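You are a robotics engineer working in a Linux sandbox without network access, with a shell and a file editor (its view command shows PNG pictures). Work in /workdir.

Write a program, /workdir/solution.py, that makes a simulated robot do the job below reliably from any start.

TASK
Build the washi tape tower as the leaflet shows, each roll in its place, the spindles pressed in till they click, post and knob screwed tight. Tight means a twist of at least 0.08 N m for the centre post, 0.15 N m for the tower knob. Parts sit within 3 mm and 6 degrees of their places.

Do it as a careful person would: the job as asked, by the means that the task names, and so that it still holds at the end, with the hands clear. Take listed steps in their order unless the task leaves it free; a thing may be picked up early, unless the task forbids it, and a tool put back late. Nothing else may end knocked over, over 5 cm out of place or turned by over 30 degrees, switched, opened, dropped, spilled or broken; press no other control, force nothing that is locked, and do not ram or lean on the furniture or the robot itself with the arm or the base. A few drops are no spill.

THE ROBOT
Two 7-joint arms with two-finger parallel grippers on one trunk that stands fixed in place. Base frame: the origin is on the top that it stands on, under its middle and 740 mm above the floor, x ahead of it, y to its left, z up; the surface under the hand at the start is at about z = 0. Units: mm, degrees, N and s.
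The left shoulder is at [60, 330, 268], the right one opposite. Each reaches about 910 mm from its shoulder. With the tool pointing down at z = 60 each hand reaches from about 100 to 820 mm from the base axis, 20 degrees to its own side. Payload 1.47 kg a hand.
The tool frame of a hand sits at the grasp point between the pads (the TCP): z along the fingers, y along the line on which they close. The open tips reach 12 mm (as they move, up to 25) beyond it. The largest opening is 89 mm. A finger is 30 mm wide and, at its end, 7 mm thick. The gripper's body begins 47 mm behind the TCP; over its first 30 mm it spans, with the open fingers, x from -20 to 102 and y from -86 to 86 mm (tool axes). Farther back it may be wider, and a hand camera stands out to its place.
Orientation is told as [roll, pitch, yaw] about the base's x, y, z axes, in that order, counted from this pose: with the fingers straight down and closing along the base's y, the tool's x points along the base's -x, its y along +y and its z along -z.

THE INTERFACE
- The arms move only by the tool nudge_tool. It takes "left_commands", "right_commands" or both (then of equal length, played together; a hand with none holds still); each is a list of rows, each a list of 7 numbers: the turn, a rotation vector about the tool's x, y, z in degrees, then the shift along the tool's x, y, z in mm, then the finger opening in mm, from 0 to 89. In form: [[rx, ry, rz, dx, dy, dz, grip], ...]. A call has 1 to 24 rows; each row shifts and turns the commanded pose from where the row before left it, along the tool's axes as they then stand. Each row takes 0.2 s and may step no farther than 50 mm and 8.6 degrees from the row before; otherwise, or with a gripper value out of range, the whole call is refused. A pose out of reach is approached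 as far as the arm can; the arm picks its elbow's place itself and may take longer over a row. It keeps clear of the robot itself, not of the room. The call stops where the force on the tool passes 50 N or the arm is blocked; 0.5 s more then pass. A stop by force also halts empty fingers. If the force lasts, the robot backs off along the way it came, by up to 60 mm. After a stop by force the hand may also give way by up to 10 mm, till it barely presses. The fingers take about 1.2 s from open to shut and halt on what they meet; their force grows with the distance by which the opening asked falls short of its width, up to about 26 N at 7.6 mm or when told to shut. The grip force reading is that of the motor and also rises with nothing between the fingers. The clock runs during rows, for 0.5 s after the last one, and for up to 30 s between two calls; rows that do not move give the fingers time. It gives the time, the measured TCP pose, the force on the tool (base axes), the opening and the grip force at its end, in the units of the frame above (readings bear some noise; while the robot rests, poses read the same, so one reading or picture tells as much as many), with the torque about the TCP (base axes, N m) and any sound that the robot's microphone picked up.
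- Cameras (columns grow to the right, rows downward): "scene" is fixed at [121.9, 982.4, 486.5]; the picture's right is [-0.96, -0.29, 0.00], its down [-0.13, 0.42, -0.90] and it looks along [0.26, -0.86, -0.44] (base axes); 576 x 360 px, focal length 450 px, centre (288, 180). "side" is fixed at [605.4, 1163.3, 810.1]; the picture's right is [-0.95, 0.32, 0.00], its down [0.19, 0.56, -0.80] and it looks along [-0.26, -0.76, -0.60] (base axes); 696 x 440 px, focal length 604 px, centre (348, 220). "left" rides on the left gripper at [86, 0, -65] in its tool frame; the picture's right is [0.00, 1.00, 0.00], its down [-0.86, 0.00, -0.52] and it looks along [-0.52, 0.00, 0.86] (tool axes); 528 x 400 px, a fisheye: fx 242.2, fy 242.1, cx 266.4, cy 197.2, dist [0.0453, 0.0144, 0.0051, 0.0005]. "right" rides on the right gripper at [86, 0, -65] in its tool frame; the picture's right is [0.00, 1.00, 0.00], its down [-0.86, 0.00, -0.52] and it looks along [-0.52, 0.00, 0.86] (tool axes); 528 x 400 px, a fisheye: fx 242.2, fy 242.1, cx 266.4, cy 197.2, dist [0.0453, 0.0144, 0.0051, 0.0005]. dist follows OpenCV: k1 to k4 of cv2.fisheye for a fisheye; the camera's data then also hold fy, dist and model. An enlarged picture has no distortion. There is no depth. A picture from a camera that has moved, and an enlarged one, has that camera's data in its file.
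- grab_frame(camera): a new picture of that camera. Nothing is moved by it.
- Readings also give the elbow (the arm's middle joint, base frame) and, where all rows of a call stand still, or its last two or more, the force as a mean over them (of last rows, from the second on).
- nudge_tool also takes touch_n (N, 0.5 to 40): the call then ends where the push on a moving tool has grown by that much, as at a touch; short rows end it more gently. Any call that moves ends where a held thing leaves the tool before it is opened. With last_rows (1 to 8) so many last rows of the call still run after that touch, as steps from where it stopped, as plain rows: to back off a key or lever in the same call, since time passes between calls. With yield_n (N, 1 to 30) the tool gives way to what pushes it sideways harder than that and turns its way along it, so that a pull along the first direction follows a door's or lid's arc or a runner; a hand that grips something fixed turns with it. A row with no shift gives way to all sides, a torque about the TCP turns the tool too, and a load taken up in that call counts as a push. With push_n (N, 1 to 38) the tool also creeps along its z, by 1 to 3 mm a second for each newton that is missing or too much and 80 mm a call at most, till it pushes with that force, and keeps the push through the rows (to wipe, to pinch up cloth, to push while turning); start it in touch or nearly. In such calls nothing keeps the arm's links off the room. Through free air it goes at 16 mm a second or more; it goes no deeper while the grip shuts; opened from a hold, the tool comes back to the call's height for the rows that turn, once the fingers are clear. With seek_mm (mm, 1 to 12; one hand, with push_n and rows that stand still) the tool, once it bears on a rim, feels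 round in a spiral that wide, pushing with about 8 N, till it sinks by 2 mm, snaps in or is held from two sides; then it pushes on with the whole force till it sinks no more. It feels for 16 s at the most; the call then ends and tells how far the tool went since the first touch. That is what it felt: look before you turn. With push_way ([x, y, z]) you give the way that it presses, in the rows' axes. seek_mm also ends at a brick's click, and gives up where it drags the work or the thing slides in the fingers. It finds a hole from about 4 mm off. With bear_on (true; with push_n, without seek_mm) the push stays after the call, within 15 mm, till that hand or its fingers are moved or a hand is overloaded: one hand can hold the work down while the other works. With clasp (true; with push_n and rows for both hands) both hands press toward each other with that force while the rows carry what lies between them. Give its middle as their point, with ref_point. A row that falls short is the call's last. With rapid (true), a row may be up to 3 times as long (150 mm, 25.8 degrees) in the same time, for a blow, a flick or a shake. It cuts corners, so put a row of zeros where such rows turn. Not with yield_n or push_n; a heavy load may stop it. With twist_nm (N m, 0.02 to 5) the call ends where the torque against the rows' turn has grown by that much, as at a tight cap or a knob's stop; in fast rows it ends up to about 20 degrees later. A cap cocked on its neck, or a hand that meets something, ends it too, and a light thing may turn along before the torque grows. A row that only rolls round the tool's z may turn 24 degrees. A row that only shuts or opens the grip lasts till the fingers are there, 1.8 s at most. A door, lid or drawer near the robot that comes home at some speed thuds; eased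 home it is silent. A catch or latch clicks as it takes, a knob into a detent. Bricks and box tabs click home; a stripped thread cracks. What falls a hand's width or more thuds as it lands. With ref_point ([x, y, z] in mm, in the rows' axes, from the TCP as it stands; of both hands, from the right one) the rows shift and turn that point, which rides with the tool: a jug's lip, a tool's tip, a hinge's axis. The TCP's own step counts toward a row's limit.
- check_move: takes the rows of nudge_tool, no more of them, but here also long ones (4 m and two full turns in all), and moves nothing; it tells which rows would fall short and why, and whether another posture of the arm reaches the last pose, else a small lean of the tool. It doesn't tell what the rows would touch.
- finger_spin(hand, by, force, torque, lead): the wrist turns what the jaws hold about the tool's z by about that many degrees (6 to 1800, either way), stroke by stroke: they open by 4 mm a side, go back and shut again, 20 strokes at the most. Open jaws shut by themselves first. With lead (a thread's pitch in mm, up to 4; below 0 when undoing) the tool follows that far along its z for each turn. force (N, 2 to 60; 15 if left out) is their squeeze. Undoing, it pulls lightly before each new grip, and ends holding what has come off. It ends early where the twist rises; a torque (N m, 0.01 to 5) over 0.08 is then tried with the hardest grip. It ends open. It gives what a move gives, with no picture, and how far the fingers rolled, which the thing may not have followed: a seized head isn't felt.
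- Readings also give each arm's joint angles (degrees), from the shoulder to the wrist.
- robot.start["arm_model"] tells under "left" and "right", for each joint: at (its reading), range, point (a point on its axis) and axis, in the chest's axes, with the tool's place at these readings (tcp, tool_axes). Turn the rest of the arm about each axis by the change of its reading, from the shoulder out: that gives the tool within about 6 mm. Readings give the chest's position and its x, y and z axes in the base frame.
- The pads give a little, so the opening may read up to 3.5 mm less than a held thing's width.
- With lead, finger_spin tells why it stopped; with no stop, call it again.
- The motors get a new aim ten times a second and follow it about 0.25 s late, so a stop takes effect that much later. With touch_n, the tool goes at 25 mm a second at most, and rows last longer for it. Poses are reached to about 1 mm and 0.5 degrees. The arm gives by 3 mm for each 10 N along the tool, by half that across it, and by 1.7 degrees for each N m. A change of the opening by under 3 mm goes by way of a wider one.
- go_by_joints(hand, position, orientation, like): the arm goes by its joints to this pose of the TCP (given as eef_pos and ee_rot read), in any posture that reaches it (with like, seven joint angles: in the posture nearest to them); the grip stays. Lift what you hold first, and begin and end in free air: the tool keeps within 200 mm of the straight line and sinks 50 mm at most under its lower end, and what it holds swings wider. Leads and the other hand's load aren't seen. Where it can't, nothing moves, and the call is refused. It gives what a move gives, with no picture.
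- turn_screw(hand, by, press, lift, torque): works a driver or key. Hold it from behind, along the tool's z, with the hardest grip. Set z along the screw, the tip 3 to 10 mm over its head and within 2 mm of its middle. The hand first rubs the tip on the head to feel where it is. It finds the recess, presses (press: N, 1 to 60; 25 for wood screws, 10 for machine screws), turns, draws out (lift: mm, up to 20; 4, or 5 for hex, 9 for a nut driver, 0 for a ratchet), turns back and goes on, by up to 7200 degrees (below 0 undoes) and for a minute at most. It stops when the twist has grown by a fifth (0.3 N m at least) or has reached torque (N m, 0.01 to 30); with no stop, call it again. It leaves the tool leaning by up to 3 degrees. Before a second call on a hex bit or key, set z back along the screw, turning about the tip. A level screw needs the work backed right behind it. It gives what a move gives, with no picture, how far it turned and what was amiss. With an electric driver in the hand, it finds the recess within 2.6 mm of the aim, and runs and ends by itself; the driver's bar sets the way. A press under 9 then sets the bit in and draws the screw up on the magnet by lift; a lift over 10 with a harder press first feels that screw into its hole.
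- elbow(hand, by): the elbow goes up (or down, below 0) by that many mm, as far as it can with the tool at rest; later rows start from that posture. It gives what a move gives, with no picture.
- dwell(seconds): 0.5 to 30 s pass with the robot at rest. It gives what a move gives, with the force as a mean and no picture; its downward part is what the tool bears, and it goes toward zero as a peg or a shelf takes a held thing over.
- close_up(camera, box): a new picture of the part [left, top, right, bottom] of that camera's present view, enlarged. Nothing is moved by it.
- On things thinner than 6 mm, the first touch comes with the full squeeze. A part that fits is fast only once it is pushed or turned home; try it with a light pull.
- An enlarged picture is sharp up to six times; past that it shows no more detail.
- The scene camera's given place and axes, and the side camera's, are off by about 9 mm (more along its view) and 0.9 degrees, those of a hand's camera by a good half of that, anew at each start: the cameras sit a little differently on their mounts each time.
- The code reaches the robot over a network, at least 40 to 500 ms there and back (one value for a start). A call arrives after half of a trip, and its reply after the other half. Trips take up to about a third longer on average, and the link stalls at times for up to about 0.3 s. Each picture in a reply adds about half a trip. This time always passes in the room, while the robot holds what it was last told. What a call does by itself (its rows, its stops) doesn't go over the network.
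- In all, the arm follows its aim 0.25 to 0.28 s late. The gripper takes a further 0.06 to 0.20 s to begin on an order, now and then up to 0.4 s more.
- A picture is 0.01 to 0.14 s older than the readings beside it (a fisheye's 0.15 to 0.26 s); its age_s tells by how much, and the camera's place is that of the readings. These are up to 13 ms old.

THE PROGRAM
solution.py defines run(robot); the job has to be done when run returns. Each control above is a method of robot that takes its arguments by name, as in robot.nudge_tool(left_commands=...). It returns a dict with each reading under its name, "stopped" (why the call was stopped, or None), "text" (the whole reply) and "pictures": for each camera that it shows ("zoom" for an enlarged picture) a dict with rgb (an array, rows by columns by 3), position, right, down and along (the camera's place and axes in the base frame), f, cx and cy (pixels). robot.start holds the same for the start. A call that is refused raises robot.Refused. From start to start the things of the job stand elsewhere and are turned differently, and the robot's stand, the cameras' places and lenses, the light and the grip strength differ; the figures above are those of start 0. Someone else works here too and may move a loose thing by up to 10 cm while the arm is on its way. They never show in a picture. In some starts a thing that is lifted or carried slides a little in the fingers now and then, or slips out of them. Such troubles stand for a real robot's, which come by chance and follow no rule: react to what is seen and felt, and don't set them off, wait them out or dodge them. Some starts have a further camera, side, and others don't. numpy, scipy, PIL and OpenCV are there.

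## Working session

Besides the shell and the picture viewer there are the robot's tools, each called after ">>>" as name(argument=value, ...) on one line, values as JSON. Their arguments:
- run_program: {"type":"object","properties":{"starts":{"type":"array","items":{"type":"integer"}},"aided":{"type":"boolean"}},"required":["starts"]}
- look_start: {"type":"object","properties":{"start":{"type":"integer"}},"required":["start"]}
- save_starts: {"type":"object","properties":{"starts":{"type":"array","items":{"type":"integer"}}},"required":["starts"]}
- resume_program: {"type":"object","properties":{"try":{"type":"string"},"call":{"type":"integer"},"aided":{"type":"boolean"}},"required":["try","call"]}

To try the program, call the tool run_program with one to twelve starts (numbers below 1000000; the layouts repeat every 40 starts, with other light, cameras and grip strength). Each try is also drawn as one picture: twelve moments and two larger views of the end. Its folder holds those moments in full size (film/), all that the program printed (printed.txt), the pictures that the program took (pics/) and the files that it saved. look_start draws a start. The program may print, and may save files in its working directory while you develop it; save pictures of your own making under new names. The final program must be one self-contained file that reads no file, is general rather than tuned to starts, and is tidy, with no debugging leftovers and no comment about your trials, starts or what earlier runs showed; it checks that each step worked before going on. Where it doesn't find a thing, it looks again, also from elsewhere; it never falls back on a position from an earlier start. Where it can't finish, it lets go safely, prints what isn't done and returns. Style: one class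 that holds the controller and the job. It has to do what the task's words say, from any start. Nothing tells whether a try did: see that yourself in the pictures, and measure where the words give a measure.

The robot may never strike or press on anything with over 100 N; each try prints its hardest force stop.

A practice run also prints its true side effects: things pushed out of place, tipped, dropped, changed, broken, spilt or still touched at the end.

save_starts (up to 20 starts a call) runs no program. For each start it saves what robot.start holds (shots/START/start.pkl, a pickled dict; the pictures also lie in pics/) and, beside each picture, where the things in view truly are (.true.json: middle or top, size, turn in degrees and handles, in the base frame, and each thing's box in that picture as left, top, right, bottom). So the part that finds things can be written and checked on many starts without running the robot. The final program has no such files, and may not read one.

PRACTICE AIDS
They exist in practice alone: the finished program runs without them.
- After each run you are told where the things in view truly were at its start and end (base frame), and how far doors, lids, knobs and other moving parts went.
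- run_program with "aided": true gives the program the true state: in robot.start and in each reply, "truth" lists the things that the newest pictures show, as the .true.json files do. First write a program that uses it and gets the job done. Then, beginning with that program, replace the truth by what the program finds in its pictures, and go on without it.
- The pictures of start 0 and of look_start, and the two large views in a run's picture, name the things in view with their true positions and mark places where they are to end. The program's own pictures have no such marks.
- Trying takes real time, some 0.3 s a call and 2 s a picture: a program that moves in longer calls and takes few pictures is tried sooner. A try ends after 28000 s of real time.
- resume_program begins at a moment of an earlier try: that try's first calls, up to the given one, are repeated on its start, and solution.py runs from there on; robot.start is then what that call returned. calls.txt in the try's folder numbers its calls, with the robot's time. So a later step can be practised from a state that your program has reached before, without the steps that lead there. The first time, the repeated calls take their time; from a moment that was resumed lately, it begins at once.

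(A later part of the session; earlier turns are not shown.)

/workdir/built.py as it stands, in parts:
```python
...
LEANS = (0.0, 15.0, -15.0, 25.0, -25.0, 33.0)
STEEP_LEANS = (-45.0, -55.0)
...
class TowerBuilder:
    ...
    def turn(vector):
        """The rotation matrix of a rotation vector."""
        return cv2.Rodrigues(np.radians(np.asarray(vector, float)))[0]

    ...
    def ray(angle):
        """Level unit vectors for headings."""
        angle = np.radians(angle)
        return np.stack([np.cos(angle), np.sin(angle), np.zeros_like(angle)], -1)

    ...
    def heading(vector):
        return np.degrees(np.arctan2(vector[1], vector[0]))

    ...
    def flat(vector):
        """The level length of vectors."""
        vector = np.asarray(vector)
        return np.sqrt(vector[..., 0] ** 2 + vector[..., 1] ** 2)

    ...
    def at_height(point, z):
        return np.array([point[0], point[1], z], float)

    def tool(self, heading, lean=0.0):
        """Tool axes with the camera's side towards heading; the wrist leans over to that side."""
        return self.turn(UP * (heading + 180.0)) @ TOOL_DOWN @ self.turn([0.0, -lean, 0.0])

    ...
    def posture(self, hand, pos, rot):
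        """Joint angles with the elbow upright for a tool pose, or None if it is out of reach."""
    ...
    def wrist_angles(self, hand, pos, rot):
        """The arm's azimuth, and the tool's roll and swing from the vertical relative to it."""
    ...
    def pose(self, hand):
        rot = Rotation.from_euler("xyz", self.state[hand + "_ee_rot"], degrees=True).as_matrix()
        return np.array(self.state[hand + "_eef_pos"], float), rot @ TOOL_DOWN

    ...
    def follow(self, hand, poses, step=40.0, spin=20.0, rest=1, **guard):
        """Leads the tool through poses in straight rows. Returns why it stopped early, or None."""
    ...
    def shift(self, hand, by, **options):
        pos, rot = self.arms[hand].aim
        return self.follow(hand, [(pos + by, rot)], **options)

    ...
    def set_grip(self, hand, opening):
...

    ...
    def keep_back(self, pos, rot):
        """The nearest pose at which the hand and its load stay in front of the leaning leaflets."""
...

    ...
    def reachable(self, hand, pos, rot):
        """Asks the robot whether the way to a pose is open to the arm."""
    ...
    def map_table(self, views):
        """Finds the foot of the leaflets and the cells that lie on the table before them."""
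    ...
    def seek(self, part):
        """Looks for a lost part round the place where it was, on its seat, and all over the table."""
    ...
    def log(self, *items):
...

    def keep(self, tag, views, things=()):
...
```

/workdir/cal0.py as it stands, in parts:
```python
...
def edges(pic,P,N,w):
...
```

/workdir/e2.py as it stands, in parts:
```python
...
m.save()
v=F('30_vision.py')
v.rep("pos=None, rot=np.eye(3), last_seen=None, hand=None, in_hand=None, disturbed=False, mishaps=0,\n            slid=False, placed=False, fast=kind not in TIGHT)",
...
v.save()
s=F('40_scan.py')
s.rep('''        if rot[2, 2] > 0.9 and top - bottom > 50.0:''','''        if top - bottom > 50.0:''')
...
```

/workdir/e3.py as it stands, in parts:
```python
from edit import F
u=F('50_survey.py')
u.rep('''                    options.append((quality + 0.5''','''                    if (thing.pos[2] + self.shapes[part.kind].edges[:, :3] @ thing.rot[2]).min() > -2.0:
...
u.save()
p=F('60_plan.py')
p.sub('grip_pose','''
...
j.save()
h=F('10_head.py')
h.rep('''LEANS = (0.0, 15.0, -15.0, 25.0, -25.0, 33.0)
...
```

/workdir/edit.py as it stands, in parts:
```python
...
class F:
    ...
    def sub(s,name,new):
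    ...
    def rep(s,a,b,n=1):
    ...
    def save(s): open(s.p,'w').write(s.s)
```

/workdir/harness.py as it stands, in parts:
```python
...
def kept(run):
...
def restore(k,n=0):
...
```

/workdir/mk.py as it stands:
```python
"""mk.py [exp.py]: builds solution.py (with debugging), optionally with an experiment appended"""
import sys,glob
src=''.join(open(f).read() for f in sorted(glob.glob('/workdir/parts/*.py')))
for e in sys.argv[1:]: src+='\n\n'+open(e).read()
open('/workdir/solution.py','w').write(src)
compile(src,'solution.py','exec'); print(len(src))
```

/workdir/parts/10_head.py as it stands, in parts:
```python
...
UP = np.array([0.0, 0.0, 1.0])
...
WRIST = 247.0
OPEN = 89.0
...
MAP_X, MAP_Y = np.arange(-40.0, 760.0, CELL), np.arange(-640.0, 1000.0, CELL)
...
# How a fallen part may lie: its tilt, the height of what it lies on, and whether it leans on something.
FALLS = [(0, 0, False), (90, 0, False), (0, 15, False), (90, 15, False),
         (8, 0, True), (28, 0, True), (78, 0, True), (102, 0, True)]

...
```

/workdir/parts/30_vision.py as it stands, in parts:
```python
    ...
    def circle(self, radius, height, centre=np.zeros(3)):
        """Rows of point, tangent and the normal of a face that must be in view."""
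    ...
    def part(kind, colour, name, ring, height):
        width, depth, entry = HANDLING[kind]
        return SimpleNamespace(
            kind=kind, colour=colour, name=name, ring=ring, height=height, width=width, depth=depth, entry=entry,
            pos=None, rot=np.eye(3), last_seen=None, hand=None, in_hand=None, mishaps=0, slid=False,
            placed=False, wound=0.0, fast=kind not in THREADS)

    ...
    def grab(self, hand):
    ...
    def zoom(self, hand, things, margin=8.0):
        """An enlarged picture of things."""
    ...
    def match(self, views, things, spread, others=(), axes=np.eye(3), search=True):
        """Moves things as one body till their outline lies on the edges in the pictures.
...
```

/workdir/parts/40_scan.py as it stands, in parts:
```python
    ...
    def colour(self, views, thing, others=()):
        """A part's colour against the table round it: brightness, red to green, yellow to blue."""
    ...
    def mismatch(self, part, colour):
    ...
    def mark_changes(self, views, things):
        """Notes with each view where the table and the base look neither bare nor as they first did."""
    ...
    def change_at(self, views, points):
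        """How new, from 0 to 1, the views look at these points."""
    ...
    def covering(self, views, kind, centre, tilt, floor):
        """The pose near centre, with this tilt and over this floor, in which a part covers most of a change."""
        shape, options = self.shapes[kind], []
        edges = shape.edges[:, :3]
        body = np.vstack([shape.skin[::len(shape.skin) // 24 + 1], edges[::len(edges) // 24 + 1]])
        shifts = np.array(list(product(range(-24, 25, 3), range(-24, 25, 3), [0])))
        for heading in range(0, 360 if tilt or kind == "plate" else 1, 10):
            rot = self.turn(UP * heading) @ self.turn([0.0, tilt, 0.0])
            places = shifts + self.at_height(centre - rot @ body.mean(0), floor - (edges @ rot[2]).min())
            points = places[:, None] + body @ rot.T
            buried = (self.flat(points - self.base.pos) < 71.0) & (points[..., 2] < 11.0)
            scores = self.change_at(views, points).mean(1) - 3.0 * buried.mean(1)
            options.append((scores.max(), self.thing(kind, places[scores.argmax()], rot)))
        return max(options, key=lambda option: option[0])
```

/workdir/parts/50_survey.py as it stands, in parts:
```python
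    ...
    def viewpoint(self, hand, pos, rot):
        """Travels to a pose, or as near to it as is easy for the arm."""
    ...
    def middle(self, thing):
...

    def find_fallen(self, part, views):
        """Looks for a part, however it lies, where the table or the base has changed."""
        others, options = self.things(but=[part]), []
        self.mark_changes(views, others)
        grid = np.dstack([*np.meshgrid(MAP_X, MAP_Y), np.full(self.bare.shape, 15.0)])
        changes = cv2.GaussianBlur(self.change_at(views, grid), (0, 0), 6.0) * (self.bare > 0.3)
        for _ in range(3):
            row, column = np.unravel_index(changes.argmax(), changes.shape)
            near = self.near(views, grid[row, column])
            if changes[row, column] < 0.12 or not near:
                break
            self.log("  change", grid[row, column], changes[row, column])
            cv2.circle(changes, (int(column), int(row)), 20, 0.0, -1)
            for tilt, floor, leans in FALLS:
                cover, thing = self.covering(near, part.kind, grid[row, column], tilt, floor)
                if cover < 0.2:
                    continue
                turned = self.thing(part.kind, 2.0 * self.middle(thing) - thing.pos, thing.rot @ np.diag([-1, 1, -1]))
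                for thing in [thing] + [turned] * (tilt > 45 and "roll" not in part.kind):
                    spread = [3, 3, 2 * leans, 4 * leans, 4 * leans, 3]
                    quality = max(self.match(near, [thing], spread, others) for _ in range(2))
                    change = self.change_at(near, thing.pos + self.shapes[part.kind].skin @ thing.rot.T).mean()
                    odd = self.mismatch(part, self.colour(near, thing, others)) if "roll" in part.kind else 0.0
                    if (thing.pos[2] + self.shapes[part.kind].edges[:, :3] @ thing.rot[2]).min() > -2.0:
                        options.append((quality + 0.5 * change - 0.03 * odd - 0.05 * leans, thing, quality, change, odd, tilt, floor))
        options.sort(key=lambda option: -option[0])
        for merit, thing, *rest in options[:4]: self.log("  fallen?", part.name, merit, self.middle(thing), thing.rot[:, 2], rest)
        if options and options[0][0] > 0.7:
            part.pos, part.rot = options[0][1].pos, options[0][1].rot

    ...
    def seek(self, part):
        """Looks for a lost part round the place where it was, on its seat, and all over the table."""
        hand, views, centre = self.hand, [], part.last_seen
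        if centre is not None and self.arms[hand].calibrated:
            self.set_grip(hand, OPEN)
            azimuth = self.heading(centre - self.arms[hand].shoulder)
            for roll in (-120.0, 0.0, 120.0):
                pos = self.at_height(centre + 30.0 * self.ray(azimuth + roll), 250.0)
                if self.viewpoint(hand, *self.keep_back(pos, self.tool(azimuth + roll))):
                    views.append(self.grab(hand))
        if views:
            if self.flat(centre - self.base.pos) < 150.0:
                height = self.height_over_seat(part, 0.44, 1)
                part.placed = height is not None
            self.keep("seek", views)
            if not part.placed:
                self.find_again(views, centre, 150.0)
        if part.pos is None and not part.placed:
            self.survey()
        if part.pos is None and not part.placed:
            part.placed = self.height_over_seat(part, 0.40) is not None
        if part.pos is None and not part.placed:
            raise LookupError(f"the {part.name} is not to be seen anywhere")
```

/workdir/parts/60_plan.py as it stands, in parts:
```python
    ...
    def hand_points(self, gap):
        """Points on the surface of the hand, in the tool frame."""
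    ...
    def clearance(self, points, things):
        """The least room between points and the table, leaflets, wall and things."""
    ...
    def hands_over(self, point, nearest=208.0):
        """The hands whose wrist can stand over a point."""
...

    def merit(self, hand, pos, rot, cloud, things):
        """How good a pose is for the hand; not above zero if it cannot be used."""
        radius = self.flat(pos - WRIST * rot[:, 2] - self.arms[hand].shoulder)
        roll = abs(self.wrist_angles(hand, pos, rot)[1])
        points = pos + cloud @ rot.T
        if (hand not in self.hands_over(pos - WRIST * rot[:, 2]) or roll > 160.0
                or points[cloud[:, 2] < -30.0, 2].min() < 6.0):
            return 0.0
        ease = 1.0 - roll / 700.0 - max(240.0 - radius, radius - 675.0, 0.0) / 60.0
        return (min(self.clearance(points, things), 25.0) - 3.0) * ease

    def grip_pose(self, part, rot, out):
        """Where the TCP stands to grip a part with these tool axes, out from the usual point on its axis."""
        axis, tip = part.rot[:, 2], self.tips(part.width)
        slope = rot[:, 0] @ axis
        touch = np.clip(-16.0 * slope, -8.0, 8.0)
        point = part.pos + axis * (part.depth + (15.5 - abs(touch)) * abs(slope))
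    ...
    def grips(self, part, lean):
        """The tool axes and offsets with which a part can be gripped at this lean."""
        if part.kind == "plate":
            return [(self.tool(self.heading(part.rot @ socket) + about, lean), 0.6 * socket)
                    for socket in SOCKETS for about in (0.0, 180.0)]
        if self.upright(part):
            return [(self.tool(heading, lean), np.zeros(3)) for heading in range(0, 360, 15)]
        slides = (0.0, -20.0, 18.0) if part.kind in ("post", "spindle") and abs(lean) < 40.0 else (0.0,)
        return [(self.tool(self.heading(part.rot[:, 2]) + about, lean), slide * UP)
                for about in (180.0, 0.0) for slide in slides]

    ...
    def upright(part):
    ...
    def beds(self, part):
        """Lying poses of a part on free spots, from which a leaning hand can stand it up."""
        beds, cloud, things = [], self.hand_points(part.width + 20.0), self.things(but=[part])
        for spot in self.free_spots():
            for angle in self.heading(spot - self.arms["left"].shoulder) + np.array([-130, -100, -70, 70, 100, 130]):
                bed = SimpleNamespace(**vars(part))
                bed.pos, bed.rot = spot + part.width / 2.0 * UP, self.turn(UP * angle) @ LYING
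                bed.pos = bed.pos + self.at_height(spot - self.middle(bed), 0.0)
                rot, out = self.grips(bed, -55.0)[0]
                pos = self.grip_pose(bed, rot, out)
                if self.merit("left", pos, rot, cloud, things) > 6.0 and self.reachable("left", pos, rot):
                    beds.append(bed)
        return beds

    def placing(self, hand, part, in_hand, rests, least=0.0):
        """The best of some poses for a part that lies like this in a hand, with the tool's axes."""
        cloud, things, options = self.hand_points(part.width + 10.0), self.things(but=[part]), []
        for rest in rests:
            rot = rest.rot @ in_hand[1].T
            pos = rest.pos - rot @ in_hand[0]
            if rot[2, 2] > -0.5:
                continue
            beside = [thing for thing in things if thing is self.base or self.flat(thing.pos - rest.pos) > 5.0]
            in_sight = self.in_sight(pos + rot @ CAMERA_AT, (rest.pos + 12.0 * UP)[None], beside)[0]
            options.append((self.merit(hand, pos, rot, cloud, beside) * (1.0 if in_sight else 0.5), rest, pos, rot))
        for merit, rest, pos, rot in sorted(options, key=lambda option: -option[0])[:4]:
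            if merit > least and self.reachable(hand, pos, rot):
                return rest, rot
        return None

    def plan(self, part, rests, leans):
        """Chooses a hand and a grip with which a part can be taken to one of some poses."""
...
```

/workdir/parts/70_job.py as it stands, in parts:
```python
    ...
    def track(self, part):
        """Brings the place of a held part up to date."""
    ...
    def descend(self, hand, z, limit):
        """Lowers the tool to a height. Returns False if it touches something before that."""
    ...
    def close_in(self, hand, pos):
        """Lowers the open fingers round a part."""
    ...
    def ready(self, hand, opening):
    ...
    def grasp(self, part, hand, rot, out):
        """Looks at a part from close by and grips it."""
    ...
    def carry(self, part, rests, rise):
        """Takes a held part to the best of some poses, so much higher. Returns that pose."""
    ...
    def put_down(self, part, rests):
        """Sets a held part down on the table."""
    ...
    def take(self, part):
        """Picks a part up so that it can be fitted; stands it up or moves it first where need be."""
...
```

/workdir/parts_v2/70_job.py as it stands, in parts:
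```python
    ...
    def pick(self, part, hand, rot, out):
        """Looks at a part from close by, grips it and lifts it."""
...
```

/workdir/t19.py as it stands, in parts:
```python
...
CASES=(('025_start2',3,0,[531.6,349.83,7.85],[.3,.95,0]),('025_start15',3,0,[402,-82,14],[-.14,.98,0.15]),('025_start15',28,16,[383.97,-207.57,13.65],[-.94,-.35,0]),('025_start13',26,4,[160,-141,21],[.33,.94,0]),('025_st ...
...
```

```bash
cd /workdir && cat edit.py && cp -r parts parts_v6 && cat > e20.py <<'E'
from edit import F
F('10_head.py').rep('''FALLS = [(0, 0, False), (90, 0, False), (0, 15, False), (90, 15, False),
         (8, 0, True), (28, 0, True), (78, 0, True), (102, 0, True)]''','''FALLS = [(0, 0, False), (90, 0, False), (180, 0, False), (0, 15, False), (90, 15, False), (180, 15, False),
         (8, 0, True), (28, 0, True), (78, 0, True), (102, 0, True)]''').rep('pos=None, rot','pos=None, rot') if False else None
F('10_head.py').rep('''FALLS = [(0, 0, False), (90, 0, False), (0, 15, False), (90, 15, False),
''','''FALLS = [(0, 0, False), (90, 0, False), (180, 0, False), (0, 15, False), (90, 15, False), (180, 15, False),
''').save()
F('40_scan.py').rep('360 if tilt or kind','360 if tilt % 180 or kind').save()
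F('30_vision.py').rep('last_seen=None, hand=None,','last_seen=None, source=None, hand=None,').save()
f=F('50_survey.py')
f.sub('find_fallen','''    def look_round(self, centre, height, close):
        """Pictures of a place from three sides, enlarged if close."""
        hand, views = self.hand, []
        self.set_grip(hand, OPEN)
        azimuth = self.heading(centre - self.arms[hand].shoulder)
        for roll in sorted((-120.0, 0.0, 120.0), reverse=self.roll(hand) > 0.0):
            pos = self.at_height(centre + 30.0 * self.ray(azimuth + roll), height)
            if self.viewpoint(hand, *self.keep_back(pos, self.tool(azimuth + roll))):
                views.append(self.zoom(hand, [self.thing("base", centre)]) if close else self.grab(hand))
        return views

    def guesses(self, part, views, centre):
        """The poses near centre in which a part would explain a change, each with whether it leans."""
        guesses, ends_differ = [], part.kind in ("post", "spindle", "knob")
        for tilt, floor, leans in FALLS:
            cover, thing = self.covering(views, part.kind, centre, tilt, floor)
            if cover > 0.3 and (ends_differ or tilt <= 90):
                guesses.append((thing, leans))
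                if ends_differ and 45 < tilt < 135:
                    ends = 2.0 * self.middle(thing) - thing.pos, thing.rot @ np.diag([-1.0, 1.0, -1.0])
                    guesses.append((self.thing(part.kind, *ends), leans))
        return guesses

    def examine(self, part, views, centre):
        """Fits a part to a change near centre on enlarged pictures. Returns the merit and the pose."""
        guesses, others, options = self.guesses(part, views, centre), self.things(but=[part]), [(0.0, None)]
        close = self.look_round(self.at_height(centre, 0.0), 200.0, True) if guesses else []
        self.keep("examine", close, [self.thing("base", centre)] + [thing for thing, _ in guesses])
        for thing, leans in guesses if close else ():
            spread = np.array([3.0, 3.0, 2.0 * leans, 4.0 * leans, 4.0 * leans, 4.0])
            self.match(views, [thing], spread, others)
            quality = [self.match(close, [thing], share * spread, others) for share in (1.0, 0.6)][-1]
            change = self.change_at(views, thing.pos + self.shapes[part.kind].skin @ thing.rot.T).mean()
            odd = self.mismatch(part, self.colour(views, thing, others)) if "roll" in part.kind else 0.0
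            if (thing.pos[2] + self.shapes[part.kind].edges[:, :3] @ thing.rot[2]).min() > -2.0:
                options.append((quality + 0.2 * change - 0.02 * min(odd, 9.0) - 0.04 * leans, thing, quality, change, odd, leans))
        options.sort(key=lambda option: -option[0])
        for merit, thing, *rest in options[:-1][:4]: self.log("  fallen?", part.name, merit, self.middle(thing), thing.rot[:, 2], rest)
        return options[0][:2]

    def find_fallen(self, part, views):
        """Looks for a part, however it lies, where the table or the base has changed."""
        self.mark_changes(views, self.things(but=[part]))
        grid = np.dstack([*np.meshgrid(MAP_X, MAP_Y), np.full(self.bare.shape, 15.0)])
        changes = cv2.GaussianBlur(self.change_at(views, grid), (0, 0), 6.0) * (self.bare > 0.3)
        if part.last_seen is not None:
            changes /= 1.0 + self.flat(grid - part.last_seen) / 500.0
        least = 0.42
        for _ in range(3):
            row, column = np.unravel_index(changes.argmax(), changes.shape)
            near = self.near(views, grid[row, column])
            if changes[row, column] < 0.12 or not near or least > 0.52:
                break
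            self.log("  change", grid[row, column], changes[row, column])
            cv2.circle(changes, (int(column), int(row)), 22, 0.0, -1)
            merit, thing = self.examine(part, near, grid[row, column])
            if merit > least:
                least, part.pos, part.rot = merit, thing.pos, thing.rot
''')
f.rep('''        hand, views, centre = self.hand, [], part.last_seen
        if centre is not None and self.arms[hand].calibrated:
            self.set_grip(hand, OPEN)
            azimuth = self.heading(centre - self.arms[hand].shoulder)
            for roll in (-120.0, 0.0, 120.0):
                pos = self.at_height(centre + 30.0 * self.ray(azimuth + roll), 250.0)
                if self.viewpoint(hand, *self.keep_back(pos, self.tool(azimuth + roll))):
                    views.append(self.grab(hand))
''','''        views, centre = [], part.last_seen
        if centre is not None and self.arms[self.hand].calibrated:
            views = self.look_round(centre, 250.0, False)
''').save()
f=F('60_plan.py')
f.sub('merit','''    def merit(self, hand, pos, rot, cloud, things):
        """How good a pose is for the hand; below zero it is tight, by so much."""
        wrist, points = pos - WRIST * rot[:, 2], pos + cloud @ rot.T
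        radius, roll = self.flat(wrist - self.arms[hand].shoulder), abs(self.wrist_angles(hand, pos, rot)[1])
        if hand not in self.hands_over(wrist) or roll > 160.0:
            return -np.inf
        room = min(self.clearance(points, things), 25.0, 3.0 * points[cloud[:, 2] < -30.0, 2].min() - 15.0) - 3.0
        return min(room, room * (1.0 - roll / 700.0 - max(240.0 - radius, radius - 675.0, 0.0) / 60.0))

    def in_hand(self, part, pos, rot):
        """How a part lies in a hand; a round one counts as turned so that its y is the tool's."""
        held = rot.T @ part.rot
        if part.kind not in ("plate", "base"):
            held = held @ self.turn(UP * self.heading([held[1, 1], -held[1, 0]]))
        return rot.T @ (part.pos - pos), held
''')
f.rep('''        if self.upright(part):
            return [(self.tool(heading''','''        if abs(part.rot[2, 2]) > 0.995:
            return [(self.tool(heading''')
f.rep('(0.0, -20.0, 18.0) if','(0.0, -14.0, 14.0, -28.0) if')
f.rep('''                    beds.append(bed)
''','''                    beds += [bed, self.thing(part.kind, bed.pos, bed.rot @ self.turn(180.0 * UP))]
''')
f.rep('rests, least=0.0):','rests, least=-6.0):')
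f.rep('''            options.append((self.merit(hand, pos, rot, cloud, beside) * (1.0 if in_sight else 0.5), rest, pos, rot))
''','''            merit = self.merit(hand, pos, rot, cloud, beside)
            options.append((merit if in_sight else min(merit, merit / 2.0), rest, pos, rot))
''')
f.sub('plan','''    def plan(self, part, ways):
        """Chooses a grip that takes a part to a rest; ways are lists of rests, each with the leans to try."""
        things = self.things(but=[part])
        for least, opening in ((9.0, part.width + 20.0), (0.0, part.width + 20.0), (-5.0, part.width + 10.0)):
            cloud = self.hand_points(opening)
            for (rests, lean), hand in product([(rests, lean) for rests, leans in ways for lean in leans], self.arms):
                picks = [(self.grip_pose(part, rot, out), rot, out) for rot, out in self.grips(part, lean)]
                picks = [(self.merit(hand, *pick[:2], cloud, things), *pick) for pick in picks]
                for merit, pos, rot, out in sorted(picks, key=lambda pick: -pick[0])[:6]:
                    if (merit > least and self.placing(hand, part, self.in_hand(part, pos, rot), rests, least / 3.0)
                            and self.reachable(hand, pos, rot)):
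                        self.log("plan", part.name, hand, "lean", lean, "heading", self.heading(rot[:, 0]), merit, out)
                        return rests, (hand, rot, out, opening)
        return None
''')
f.save()
E
sed -i '2,4d' e20.py; head -5 e20.py
```

```text
import re
class F:
    def __init__(s,name): s.p='/workdir/parts/'+name; s.s=open(s.p).read()
    def sub(s,name,new):
        m=re.search(r'    (@staticmethod\n    )?def '+name+r'\(.*?(?=\n    def |\n    @|\n    # ---|\Z)',s.s,re.S)
        assert m,name
        s.s=s.s[:m.start()]+(new.strip('\n')+'\n' if new.strip() else '')+s.s[m.end()+(0 if new.strip() else 1):]; return s
    def rep(s,a,b,n=1):
        assert s.s.count(a)>=1,a
        assert n==0 or s.s.count(a)==n,(a,s.s.count(a))
        s.s=s.s.replace(a,b); return s
    def save(s): open(s.p,'w').write(s.s)
from edit import F
F('10_head.py').rep('''FALLS = [(0, 0, False), (90, 0, False), (0, 15, False), (90, 15, False),
''','''FALLS = [(0, 0, False), (90, 0, False), (180, 0, False), (0, 15, False), (90, 15, False), (180, 15, False),
''').save()
F('40_scan.py').rep('360 if tilt or kind','360 if tilt % 180 or kind').save()
```

```bash
cd /workdir && python3 - <<'E'
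s=open('e20.py').read()
i=s.index("f.sub('plan',")
s=s[:i]+'''f.sub('plan',\'\'\'    def plan(self, part, rests, leans, tight=False):
        """Chooses a hand, a grip and an opening with which a part can be taken to one of some poses."""
        things, opening = self.things(but=[part]), part.width + (10.0 if tight else 20.0)
        cloud = self.hand_points(opening)
        for least, lean, hand in product((-5.0,) if tight else (9.0, 0.0), leans, self.arms):
            picks = [(self.grip_pose(part, rot, out), rot, out) for rot, out in self.grips(part, lean)]
            picks = [(self.merit(hand, *pick[:2], cloud, things), *pick) for pick in picks]
            for merit, pos, rot, out in sorted(picks, key=lambda pick: -pick[0])[:6]:
                if (merit > least and self.reachable(hand, pos, rot)
                        and self.placing(hand, part, self.in_hand(part, pos, rot), rests, least / 3.0)):
                    self.log("plan", part.name, hand, "lean", lean, "heading", self.heading(rot[:, 0]), merit, out, tight)
                    return hand, rot, out, opening
        return None
\'\'\')
f.save()
f=F('70_job.py')
f.rep(\'\'\'        pos, rot = self.pose(part.hand)
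        part.in_hand = rot.T @ (part.pos - pos), rot.T @ part.rot
\'\'\',\'\'\'        part.in_hand = self.in_hand(part, *self.pose(part.hand))
\'\'\')
f.rep(\'\'\'        self.descend(hand, pos[2] + 6.0, 4.0)
        if self.pose(hand)[0][2] < pos[2] + 9.0:
            self.shift(hand, pos - self.pose(hand)[0], step=3.0, rest=3, touch_n=4.0)
\'\'\',\'\'\'        if self.descend(hand, pos[2] + 6.0, 4.0) or self.pose(hand)[0][2] < pos[2] + 9.0:
            self.follow(hand, [], rest=1)
            self.shift(hand, pos - self.pose(hand)[0], step=3.0, rest=3, touch_n=4.0)
\'\'\')
f.rep(\'\'\'def grasp(self, part, hand, rot, out):\'\'\',\'\'\'def grasp(self, part, hand, rot, out, opening):\'\'\')
f.rep('self.ready(hand, part.width + 20.0)','self.ready(hand, opening)')
f.rep(\'\'\'        self.close_in(hand, pos)
        self.grip(part, hand)

    def line_up\'\'\',\'\'\'        self.close_in(hand, pos)
        self.grip(part, hand)
        part.source = self.thing(part.kind, part.pos, part.rot)

    def line_up\'\'\')
f.rep(\'\'\'        """Sets a held part down on the table."""
        hand = part.hand
        rest = self.carry(part, rests, 40.0)
\'\'\',\'\'\'        """Sets a held part down in one of some poses, or else where it was taken."""
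        hand = part.hand
        rest = self.carry(part, rests if self.placing(hand, part, part.in_hand, rests) else [part.source], 40.0)
\'\'\')
f.rep('if rest.rot[2, 2] > 0.9 and part.kind','if self.upright(rest) and part.kind')
f.sub('take',\'\'\'    def take(self, part):
        """Picks a part up so that it can be fitted; stands it up or moves it first where need be."""
        for moves in range(5):
            if part.pos is None:
                self.seek(part)
            if part.placed:
                return
            if self.upright(part):
                ways = [(self.seats, LEANS)] + [(self.stands, LEANS)] * (moves < 3)
            elif part.rot[2, 2] > 0.7:
                ways = [(self.stands, LEANS + STEEP_LEANS)]
            else:
                ways = [(self.stands, STEEP_LEANS), (self.beds, LEANS + STEEP_LEANS)]
            for tight, (poses, leans) in product((False, True), ways):
                rests = poses(part)
                grip = self.plan(part, rests, leans, tight)
                if grip:
                    break
            else:
                raise RuntimeError("no hand gets at it")
            self.grasp(part, *grip)
            self.shift(part.hand, 20.0 * UP, step=7.0, rest=0)
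            self.track(part)
            if poses == self.seats:
                return
            self.put_down(part, rests)
        raise RuntimeError("no hand can take it to its seat")
\'\'\')
f.rep("self.follow(hand, [(self.at_height(pos, max(pos[2] + 50.0, 160.0)), rot)])","self.follow(hand, [(self.at_height(pos, np.clip(pos[2] + 50.0, 160.0, max(pos[2] + 16.0, 220.0))), rot)])")
f.save()
'''
open('e20.py','w').write(s)
E
PYTHONPATH=. python3 e20.py && cat > t20.py <<'E'
from t19 import *
for run,i,pi,mid,ax in CASES+(('025_start15',28,16,[381,-208,14.5],[0,0,-1]),('025_start13',14,1,[301,161,41.5],[0,0,-1]),('025_start2',27,16,[370.9,164.35,13.65],[.85,.53,0]),('025_start15',21,4,[405,133,21],[.97,.24,0])):
    K=kept(run); k=K[i]
    b=restore(k); part=b.parts[pi]
    del b.log; b.log=lambda *a: print('   ',*[np.round(x,2) if not isinstance(x,str) else x for x in a])
    b.map_table(K[0]['views'])
    b.reachable=lambda hand,pos,rot: b.posture(hand,pos,rot) is not None
    ax=np.array(ax)/np.linalg.norm(ax)
    part.rot=b.turn(UP*b.heading(ax))@b.turn([0,np.degrees(np.arccos(ax[2])),0]); part.pos=np.zeros(3); part.pos=np.array(mid)-b.middle(part)
    print(run,part.name); t=time.time()
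    for tight,(poses,leans) in product((False,True),[(b.stands,STEEP_LEANS),(b.beds,LEANS+STEEP_LEANS)]):
        if b.plan(part,poses(part),leans,tight): print('    ',poses.__name__,time.time()-t); break
    else: print('    NONE',time.time()-t)
E
python3 t20.py
```

```text
025_start2 centre postTraceback (most recent call last):
  File "/workdir/t20.py", line 12, in <module>
    if b.plan(part,poses(part),leans,tight): print('    ',poses.__name__,time.time()-t); break
       ~~~~~~^^^^^^^^^^^^^^^^^^^^^^^^^^^^^^
  File "/workdir/built.py", line 1141, in plan
    self.log("plan", part.name, hand, "lean", lean, "heading", self.heading(rot[:, 0]), merit, out, tight)
    ~~~~~~~~^^^^^^^^^^^^^^^^^^^^^^^^^^^^^^^^^^^^^^^^^^^^^^^^^^^^^^^^^^^^^^^^^^^^^^^^^^^^^^^^^^^^^^^^^^^^^^
  File "/workdir/t20.py", line 5, in <lambda>
    del b.log; b.log=lambda *a: print('   ',*[np.round(x,2) if not isinstance(x,str) else x for x in a])
                                              ~~~~~~~~^^^^^
    return _wrapfunc(a, 'round', decimals=decimals, out=out)
    return _wrapit(obj, method, *args, **kwds)
    result = getattr(arr, method)(*args, **kwds)
numpy._core._exceptions._UFuncOutputCastingError: Cannot cast ufunc 'multiply' output from dtype('float64') to dtype('bool') with casting rule 'same_kind'
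```

```bash
cd /workdir && sed -i 's/not isinstance(x,str)/not isinstance(x,(str,bool))/' t20.py && python3 t20.py
```

```text
025_start2 centre post
    plan centre post left lean 33.0 heading -107.53 0.36 [ -0.  -0. -28.] False
     beds 0.504957914352417
025_start15 centre post
    plan centre post left lean -45.0 heading -81.87 4.26 [0. 0. 0.] False
     stands 0.2473151683807373
025_start15 knob
    NONE 0.4742732048034668
025_start13 brown roll
    plan brown roll left lean -15.0 heading -109.34 20.87 [0. 0. 0.] False
     beds 0.18975472450256348
025_start4 spindle in the brown ring
    plan spindle in the brown ring left lean 0.0 heading -90.0 19.98 [ -0.  -0. -28.] False
     beds 0.20814776420593262
025_start15 knob
    plan knob left lean 33.0 heading 60.0 3.65 [0. 0. 0.] False
     beds 3.3051650524139404
025_start13 spindle in the brown ring
    plan spindle in the brown ring left lean 33.0 heading -30.0 21.89 [0. 0. 0.] False
     beds 4.486439228057861
025_start2 knob
    plan knob left lean -45.0 heading -148.06 6.2 [0. 0. 0.] False
     stands 0.31583523750305176
025_start15 brown roll
    plan brown roll left lean -45.0 heading -166.1 9.1 [0. 0. 0.] False
     stands 0.5412533283233643
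```

```bash
cd /workdir && python3 mk.py && python3 -c "import solution" && tail -3 solution.py
```

```text
93348

def run(robot):
    TowerBuilder(robot).build()
```

>>> run_program(starts=[14,16,17,18])

```text
start 14: the program ran to its end; ended at 2090 s after 1119 calls; force stops 0; side effects: none; picture: runs/026_start14/film.png
truly, at the start (base frame, mm): tape tower base middle [315.0, -52.0, 13.0], turned 78.0 degrees; three-armed plate middle [305.0, -228.0, 5.0], turned -91.0 degrees; maple washi roll middle [323.0, 95.0, 8.0], turned 47.0 degrees; striped washi roll middle [152.0, -213.0, 8.0], turned -80.0 degrees; daisy washi roll middle [266.0, 304.0, 8.0], turned 16.0 degrees; spotted washi roll middle [386.0, 175.0, 8.0], turned 49.0 degrees; fern washi roll middle [104.0, 105.0, 8.0], turned 116.0 degrees; striped washi roll middle [245.0, 190.0, 8.0], turned 158.0 degrees; starry washi roll middle [458.0, 309.0, 8.0], turned -58.0 degrees; spotted washi roll middle [159.0, 214.0, 8.0], turned -174.0 degrees; maple washi roll middle [200.0, 84.0, 15.0], turned 175.0 degrees; fern washi roll middle [162.0, -81.0, 8.0], turned -108.0 degrees; starry washi roll middle [373.0, 303.0, 8.0], turned 23.0 degrees; centre post middle [424.0, -205.0, 46.0], turned -67.0 degrees; tape spindle middle [219.0, -280.0, 41.0], turned 47.0 degrees; tape spindle middle [159.0, -332.0, 41.0], turned 41.0 degrees
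truly, at the end (base frame, mm): tape tower base middle [315.0, -52.0, 13.0], turned 78.0 degrees; three-armed plate middle [305.0, -228.0, 5.0], turned -91.0 degrees; maple washi roll middle [323.0, 95.0, 8.0], turned 47.0 degrees; striped washi roll middle [152.0, -213.0, 8.0], turned -80.0 degrees; daisy washi roll middle [266.0, 304.0, 8.0], turned 16.0 degrees; spotted washi roll middle [386.0, 175.0, 8.0], turned 49.0 degrees; fern washi roll middle [104.0, 105.0, 8.0], turned 116.0 degrees; striped washi roll middle [245.0, 190.0, 8.0], turned 158.0 degrees; starry washi roll middle [458.0, 309.0, 8.0], turned -58.0 degrees; spotted washi roll middle [159.0, 214.0, 8.0], turned -174.0 degrees; maple washi roll middle [200.0, 84.0, 15.0], turned 175.0 degrees; fern washi roll middle [162.0, -81.0, 8.0], turned -108.0 degrees; starry washi roll middle [373.0, 303.0, 8.0], turned 23.0 degrees; centre post middle [424.0, -205.0, 46.0], turned -67.0 degrees; tape spindle middle [219.0, -280.0, 41.0], turned 47.0 degrees; tape spindle middle [159.0, -332.0, 41.0], turned 41.0 degrees
centre post: the left arm does not reach [ 424. -206.  117.]
centre post: no hand gets at it
centre post: the left arm does not reach [-164.  515.  250.]
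centre post: no hand gets at it
centre post: no hand gets at it
centre post: it is not where it was seen
centre post: it is not where it was seen
centre post: the fingers met something on their way down
centre post: the fingers met something on their way down
Stopped: the step with the centre post keeps failing. Not done: centre post, spindle in the brown ring, spindle in the green ring, spindle in the red ring, brown roll, green roll, red roll, cream roll, teal roll, orange roll, black roll, blue roll, yellow roll, purple roll, pink roll, plate, knob.

start 16: the program ran to its end; ended at 2090 s after 1417 calls; force stops 0; side effects: none; picture: runs/026_start16/film.png
truly, at the start (base frame, mm): tape tower base middle [456.0, 41.0, 13.0], turned 0.0 degrees; three-armed plate middle [172.0, -171.0, 5.0], turned -34.0 degrees; maple washi roll middle [294.0, 96.0, 8.0], turned 143.0 degrees; striped washi roll middle [173.0, -5.0, 8.0], turned -153.0 degrees; daisy washi roll middle [372.0, 336.0, 8.0], turned -104.0 degrees; spotted washi roll middle [394.0, 207.0, 8.0], turned 105.0 degrees; fern washi roll middle [490.0, 183.0, 8.0], turned -15.0 degrees; striped washi roll middle [285.0, 350.0, 8.0], turned 22.0 degrees; starry washi roll middle [449.0, 304.0, 8.0], turned -136.0 degrees; spotted washi roll middle [333.0, -114.0, 8.0], turned 59.0 degrees; maple washi roll middle [294.0, 276.0, 15.0], turned 111.0 degrees; fern washi roll middle [177.0, 205.0, 8.0], turned -37.0 degrees; starry washi roll middle [167.0, 358.0, 8.0], turned 56.0 degrees; centre post middle [487.0, -172.0, 46.0], turned -75.0 degrees; tape spindle middle [325.0, 34.0, 41.0], turned 107.0 degrees; tape spindle middle [385.0, -331.0, 41.0], turned -171.0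 degrees
truly, at the end (base frame, mm): tape tower base middle [468.0, 25.0, 13.0], turned -42.0 degrees; three-armed plate middle [474.0, 31.0, 86.0], turned -42.0 degrees; maple washi roll middle [423.0, 35.0, 23.0], turned 163.0 degrees; striped washi roll middle [423.0, 35.0, 38.0], turned -104.0 degrees; daisy washi roll middle [425.0, 35.0, 53.0], turned -117.0 degrees; spotted washi roll middle [424.0, 34.0, 68.0], turned 93.0 degrees; fern washi roll middle [482.0, -17.0, 23.0], turned 63.0 degrees; striped washi roll middle [482.0, -17.0, 38.0], turned -52.0 degrees; starry washi roll middle [482.0, -18.0, 53.0], turned 152.0 degrees; spotted washi roll middle [482.0, -17.0, 68.0], turned 46.0 degrees; maple washi roll middle [499.0, 59.0, 30.0], turned -142.0 degrees; fern washi roll middle [500.0, 58.0, 53.0], turned 57.0 degrees; starry washi roll middle [500.0, 59.0, 68.0], turned 89.0 degrees; centre post middle [468.0, 25.0, 57.0], turned -97.0 degrees; tape spindle middle [499.0, 59.0, 48.0], turned -161.0 degrees; tape spindle middle [423.0, 35.0, 48.0], turned -168.0 degrees
blue roll: a spindle does not click in
blue roll: a spindle does not click in
blue roll: a spindle does not click in
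knob: the base is not where it was seen
The tower is built.

start 17: the program ran to its end; ended at 1393 s after 805 calls; force stops 0; side effects: none; picture: runs/026_start17/film.png
truly, at the start (base frame, mm): tape tower base middle [401.0, 1.0, 13.0], turned -86.0 degrees; three-armed plate middle [143.0, -102.0, 5.0], turned -23.0 degrees; maple washi roll middle [539.0, 300.0, 8.0], turned -48.0 degrees; striped washi roll middle [229.0, 207.0, 8.0], turned 8.0 degrees; daisy washi roll middle [439.0, 233.0, 8.0], turned 136.0 degrees; spotted washi roll middle [420.0, 147.0, 8.0], turned -163.0 degrees; fern washi roll middle [352.0, 189.0, 8.0], turned -171.0 degrees; striped washi roll middle [142.0, 91.0, 8.0], turned -62.0 degrees; starry washi roll middle [393.0, 357.0, 8.0], turned 33.0 degrees; spotted washi roll middle [116.0, 225.0, 8.0], turned 155.0 degrees; maple washi roll middle [263.0, 353.0, 15.0], turned -91.0 degrees; fern washi roll middle [360.0, 287.0, 8.0], turned -97.0 degrees; starry washi roll middle [267.0, 105.0, 8.0], turned 107.0 degrees; centre post middle [473.0, -150.0, 46.0], turned -86.0 degrees; tape spindle middle [511.0, 10.0, 41.0], turned -102.0 degrees; tape spindle middle [282.0, -49.0, 41.0], turned -144.0 degrees
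truly, at the end (base frame, mm): tape tower base middle [403.0, -9.0, 13.0], turned -102.0 degrees; three-armed plate middle [401.0, 0.0, 86.0], turned 18.0 degrees; maple washi roll middle [390.0, 36.0, 23.0], turned -103.0 degrees; striped washi roll middle [391.0, 35.0, 38.0], turned -18.0 degrees; daisy washi roll middle [390.0, 35.0, 53.0], turned 48.0 degrees; spotted washi roll middle [390.0, 35.0, 68.0], turned 153.0 degrees; fern washi roll middle [372.0, -43.0, 23.0], turned 88.0 degrees; striped washi roll middle [372.0, -42.0, 38.0], turned -118.0 degrees; starry washi roll middle [372.0, -42.0, 53.0], turned -99.0 degrees; spotted washi roll middle [373.0, -43.0, 68.0], turned 83.0 degrees; maple washi roll middle [448.0, -19.0, 30.0], turned -118.0 degrees; fern washi roll middle [449.0, -19.0, 53.0], turned -155.0 degrees; starry washi roll middle [448.0, -20.0, 68.0], turned 139.0 degrees; centre post middle [403.0, -9.0, 57.0], turned -95.0 degrees; tape spindle middle [372.0, -43.0, 48.0], turned -85.0 degrees; tape spindle middle [448.0, -19.0, 48.0], turned -96.0 degrees
knob: the base is not where it was seen
The tower is built.

start 18: the program ran to its end; ended at 1448 s after 803 calls; force stops 0; side effects: none; picture: runs/026_start18/film.png
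truly, at the start (base frame, mm): tape tower base middle [336.0, 165.0, 13.0], turned -90.0 degrees; three-armed plate middle [252.0, -44.0, 5.0], turned -36.0 degrees; maple washi roll middle [204.0, 203.0, 8.0], turned -174.0 degrees; striped washi roll middle [72.0, 143.0, 8.0], turned 117.0 degrees; daisy washi roll middle [212.0, 323.0, 8.0], turned -44.0 degrees; spotted washi roll middle [140.0, 131.0, 8.0], turned -87.0 degrees; fern washi roll middle [305.0, 389.0, 8.0], turned -175.0 degrees; striped washi roll middle [362.0, 286.0, 8.0], turned 90.0 degrees; starry washi roll middle [345.0, 486.0, 8.0], turned -150.0 degrees; spotted washi roll middle [24.0, 447.0, 8.0], turned 89.0 degrees; maple washi roll middle [221.0, 456.0, 15.0], turned 177.0 degrees; fern washi roll middle [116.0, 415.0, 8.0], turned -100.0 degrees; starry washi roll middle [456.0, 502.0, 8.0], turned 161.0 degrees; centre post middle [418.0, 15.0, 46.0], turned -66.0 degrees; tape spindle middle [211.0, 260.0, 41.0], turned 75.0 degrees; tape spindle middle [315.0, -204.0, 41.0], turned 7.0 degrees
truly, at the end (base frame, mm): tape tower base middle [336.0, 163.0, 13.0], turned -108.0 degrees; three-armed plate middle [335.0, 171.0, 86.0], turned 11.0 degrees; maple washi roll middle [327.0, 207.0, 23.0], turned -11.0 degrees; striped washi roll middle [327.0, 207.0, 38.0], turned -95.0 degrees; daisy washi roll middle [327.0, 207.0, 53.0], turned 55.0 degrees; spotted washi roll middle [328.0, 207.0, 68.0], turned -78.0 degrees; fern washi roll middle [302.0, 132.0, 23.0], turned 30.0 degrees; striped washi roll middle [302.0, 132.0, 38.0], turned -108.0 degrees; starry washi roll middle [302.0, 132.0, 53.0], turned 42.0 degrees; spotted washi roll middle [302.0, 131.0, 68.0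], turned -154.0 degrees; maple washi roll middle [379.0, 148.0, 30.0], turned 115.0 degrees; fern washi roll middle [378.0, 149.0, 53.0], turned 165.0 degrees; starry washi roll middle [379.0, 148.0, 68.0], turned 114.0 degrees; centre post middle [336.0, 163.0, 57.0], turned -64.0 degrees; tape spindle middle [302.0, 132.0, 48.0], turned -33.0 degrees; tape spindle middle [380.0, 148.0, 48.0], turned 49.0 degrees
The tower is built.
```

```bash
cd /workdir; grep -vE "^[0-9]+ +(found|change|fallen)" runs/026_start14/log.txt | cut -c1-330 | awk '!/ check /||n++<8' | head -60; grep -c " check " runs/026_start14/log.txt
```

```text
24 base [312.40 -48.41 7.27] 0.467 0.677
61 calibrated left 0.734 [315.68 -52.74 0.00] [2.17 0.56 7.87 0.03 0.20 0.85]
205 plan centre post left lean 0.000 heading -60.000 21.868 [0.00 0.00 0.00] False
239 TROUBLE centre post the left arm does not reach [ 424. -206.  117.] [489.20 -90.50 204.40] 35.500 0
244 check left [437.49 -179.34 250.00] left hand would fall short: row 3, 4, 5, 6, 7, 8, 9, 10, 11, 12, 13 (row 3: joint 1 at its end (1 is at the shoulder); short by 5.0 mm and 4.0 degrees; another posture of the arm reaches the last pose)
244 check left [419.68 -199.37 250.00] left hand would fall short: row 3, 4, 5, 6 (row 3: joint 1 at its end (1 is at the shoulder); short by 31.0 mm and 4.0 degrees; another posture of the arm reaches the last pose)
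244 check left [394.51 -208.54 250.00] left hand would fall short: row 3, 4, 5, 6, 7, 8, 9, 10, 11, 12, 13, 14 (row 3: joint 1 at its end (1 is at the shoulder); short by 7.0 mm and 6.0 degrees; another posture of the arm reaches the last pose)
252 base [315.37 -53.01 -0.08] 0.540 0.752
447 check left [276.49 -272.27 200.00] left hand would fall short: row 10, 11, 12, 13 (row 10: the arm would meet the other arm; short by 3.0 mm and 18.0 degrees; no clear posture reaches the last pose from here; it does with the tool turned by [-15.0, 2.0, 0.0] degrees about the base axes)
447 check left [-43.53 382.36 31.86] left hand would fall short: row 23 (row 23: the arm would meet the robot's body; short by 74.0 mm and 0.0 degrees; no clear posture reaches the last pose from here)
447 check left [-41.47 382.60 31.66] left hand would fall short: row 23 (row 23: the arm would meet the robot's body; short by 74.0 mm and 0.0 degrees; no clear posture reaches the last pose from here)
447 check left [-43.53 382.36 31.86] left hand would fall short: row 23 (row 23: the arm would meet the robot's body; short by 74.0 mm and 0.0 degrees; no clear posture reaches the last pose from here)
447 check left [-29.75 383.91 33.77] left hand would fall short: row 23 (row 23: the arm would meet the robot's body; short by 141.0 mm and 0.0 degrees; no clear posture reaches the last pose from here)
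447 TROUBLE centre post no hand gets at it [293.60 -265.50 200.50] 88.200 0
486 TROUBLE centre post the left arm does not reach [-164.  515.  250.] [-139.00 562.50 251.10] 89.000 0
507 base [315.36 -52.65 0.03] 0.530 0.753
809 TROUBLE centre post no hand gets at it [276.60 523.60 200.10] 88.800 0
877 TROUBLE centre post no hand gets at it [-5.10 612.20 200.50] 88.800 0
1058 plan centre post left lean 33.000 heading 75.000 21.999 [0.00 0.00 0.00] False
1102 pick centre post [119.41 560.16 98.97] [-1.31 3.08 -0.03] q 0.190
1102 TROUBLE centre post it is not where it was seen [123.20 564.50 136.30] 35.600 0
1238 base [315.31 -52.63 0.12] 0.531 0.751
1773 plan centre post right lean -45.000 heading 91.669 17.718 [0.00 0.00 0.00] False
1805 calibrated right 0.752 [314.86 -52.34 0.00] [-2.40 -5.01 -12.50 -0.02 0.12 0.52]
1816 pick centre post [491.73 -524.84 17.31] [6.92 1.62 0.00] q 0.257
1816 TROUBLE centre post it is not where it was seen [486.60 -582.10 92.00] 35.500 0
1938 plan centre post right lean -45.000 heading 90.381 17.301 [0.00 0.00 0.00] False
1951 pick centre post [378.87 -626.21 7.85] [2.77 -0.74 -0.00] q 0.317
1960 touch [379.80 -688.00 39.50] [-0.55 0.82 1.43]
1962 TROUBLE centre post the fingers met something on their way down [379.90 -688.10 39.40] 35.700 0
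2059 plan centre post right lean -45.000 heading -88.731 19.865 [0.00 0.00 0.00] False
2071 pick centre post [415.44 -700.51 7.86] [0.78 -1.53 0.01] q 0.471
2077 touch [413.50 -639.20 45.80] [-0.98 -1.34 -0.27]
2080 touch [413.10 -639.40 40.00] [-2.58 -1.60 0.21]
2083 touch [413.20 -639.30 39.70] [-1.73 -1.18 0.96]
2083 TROUBLE centre post the fingers met something on their way down [413.20 -639.30 39.70] 35.200 0
229
```

```bash
cd /workdir && grep -E "HEARD|TROUBLE|pressed|SLID|seated" runs/026_start16/log.txt | cut -c1-150 | head -90
```

```text
164 seated [-0.23 -1.13 4.96] 0
373 HEARD nudge_tool snap
378 seated [-0.77 0.36 0.05] 0
419 HEARD nudge_tool snap
425 seated [-0.99 0.52 0.14] 0
514 HEARD nudge_tool snap
517 seated [-1.64 -0.99 0.61] 0
574 seated [-0.11 -0.36 0.19] 0
629 seated [-0.71 0.70 2.47] 0
674 seated [-0.03 -0.72 1.61] 0
718 seated [0.55 -0.16 0.41] 0
764 seated [-0.34 0.82 -0.11] 0
809 seated [0.04 0.24 0.38] 0
850 seated [0.82 0.17 0.18] 0
890 HEARD nudge_tool pop
892 seated [-0.66 -0.00 0.47] 1
910 HEARD nudge_tool snap
911 HEARD nudge_tool pop
913 pressed spindle in the green ring 5.000 1
933 pressed spindle in the red ring 5.000 1
955 pressed spindle in the brown ring 5.000 1
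973 HEARD nudge_tool pop
975 pressed spindle in the brown ring 9.000 2
990 HEARD nudge_tool pop
992 HEARD nudge_tool snap
996 pressed spindle in the red ring 9.000 2
1010 HEARD nudge_tool snap
1015 HEARD nudge_tool pop
1018 pressed spindle in the green ring 9.000 2
1030 HEARD nudge_tool snap
1041 pressed spindle in the green ring 14.000 1
1055 HEARD nudge_tool snap
1062 HEARD nudge_tool pop
1066 pressed spindle in the brown ring 14.000 1
1094 pressed spindle in the red ring 14.000 1
1094 TROUBLE blue roll a spindle does not click in [425.80 28.20 162.80] 0.000 1
1110 HEARD nudge_tool pop
1112 pressed spindle in the red ring 5.000 2
1130 HEARD nudge_tool snap
1137 pressed spindle in the brown ring 5.000 1
1156 HEARD nudge_tool pop
1157 HEARD nudge_tool snap
1160 pressed spindle in the green ring 5.000 1
1177 HEARD nudge_tool pop
1178 HEARD nudge_tool snap
1182 pressed spindle in the green ring 9.000 1
1194 HEARD nudge_tool snap
1198 HEARD nudge_tool pop
1202 pressed spindle in the red ring 9.000 1
1227 pressed spindle in the brown ring 9.000 1
1246 HEARD nudge_tool pop
1249 pressed spindle in the brown ring 14.000 2
1269 HEARD nudge_tool pop
1273 pressed spindle in the green ring 14.000 3
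1285 HEARD nudge_tool snap
1291 HEARD nudge_tool pop
1296 pressed spindle in the red ring 14.000 3
1296 TROUBLE blue roll a spindle does not click in [424.70 26.40 161.60] 0.000 3
1314 HEARD nudge_tool snap
1320 pressed spindle in the red ring 5.000 2
1337 HEARD nudge_tool snap
1341 HEARD nudge_tool pop
1344 pressed spindle in the brown ring 5.000 2
1360 HEARD nudge_tool snap
1364 pressed spindle in the green ring 5.000 1
1377 HEARD nudge_tool pop
1380 pressed spindle in the green ring 9.000 2
1401 pressed spindle in the red ring 9.000 2
1418 HEARD nudge_tool snap
1425 HEARD nudge_tool pop
1428 pressed spindle in the brown ring 9.000 2
1439 HEARD nudge_tool snap
1444 HEARD nudge_tool pop
1448 pressed spindle in the brown ring 14.000 2
1463 HEARD nudge_tool snap
1471 HEARD nudge_tool pop
1475 pressed spindle in the green ring 14.000 2
1495 HEARD nudge_tool pop
1496 pressed spindle in the red ring 14.000 3
1496 TROUBLE blue roll a spindle does not click in [427.40 29.10 161.80] 0.000 3
1513 HEARD nudge_tool snap
1517 HEARD nudge_tool pop
1519 pressed spindle in the red ring 5.000 3
1536 HEARD nudge_tool snap
1543 pressed spindle in the brown ring 5.000 2
1557 HEARD nudge_tool snap
1563 pressed spindle in the green ring 5.000 1
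1576 HEARD nudge_tool pop
1578 HEARD nudge_tool snap
1582 pressed spindle in the green ring 9.000 1
```

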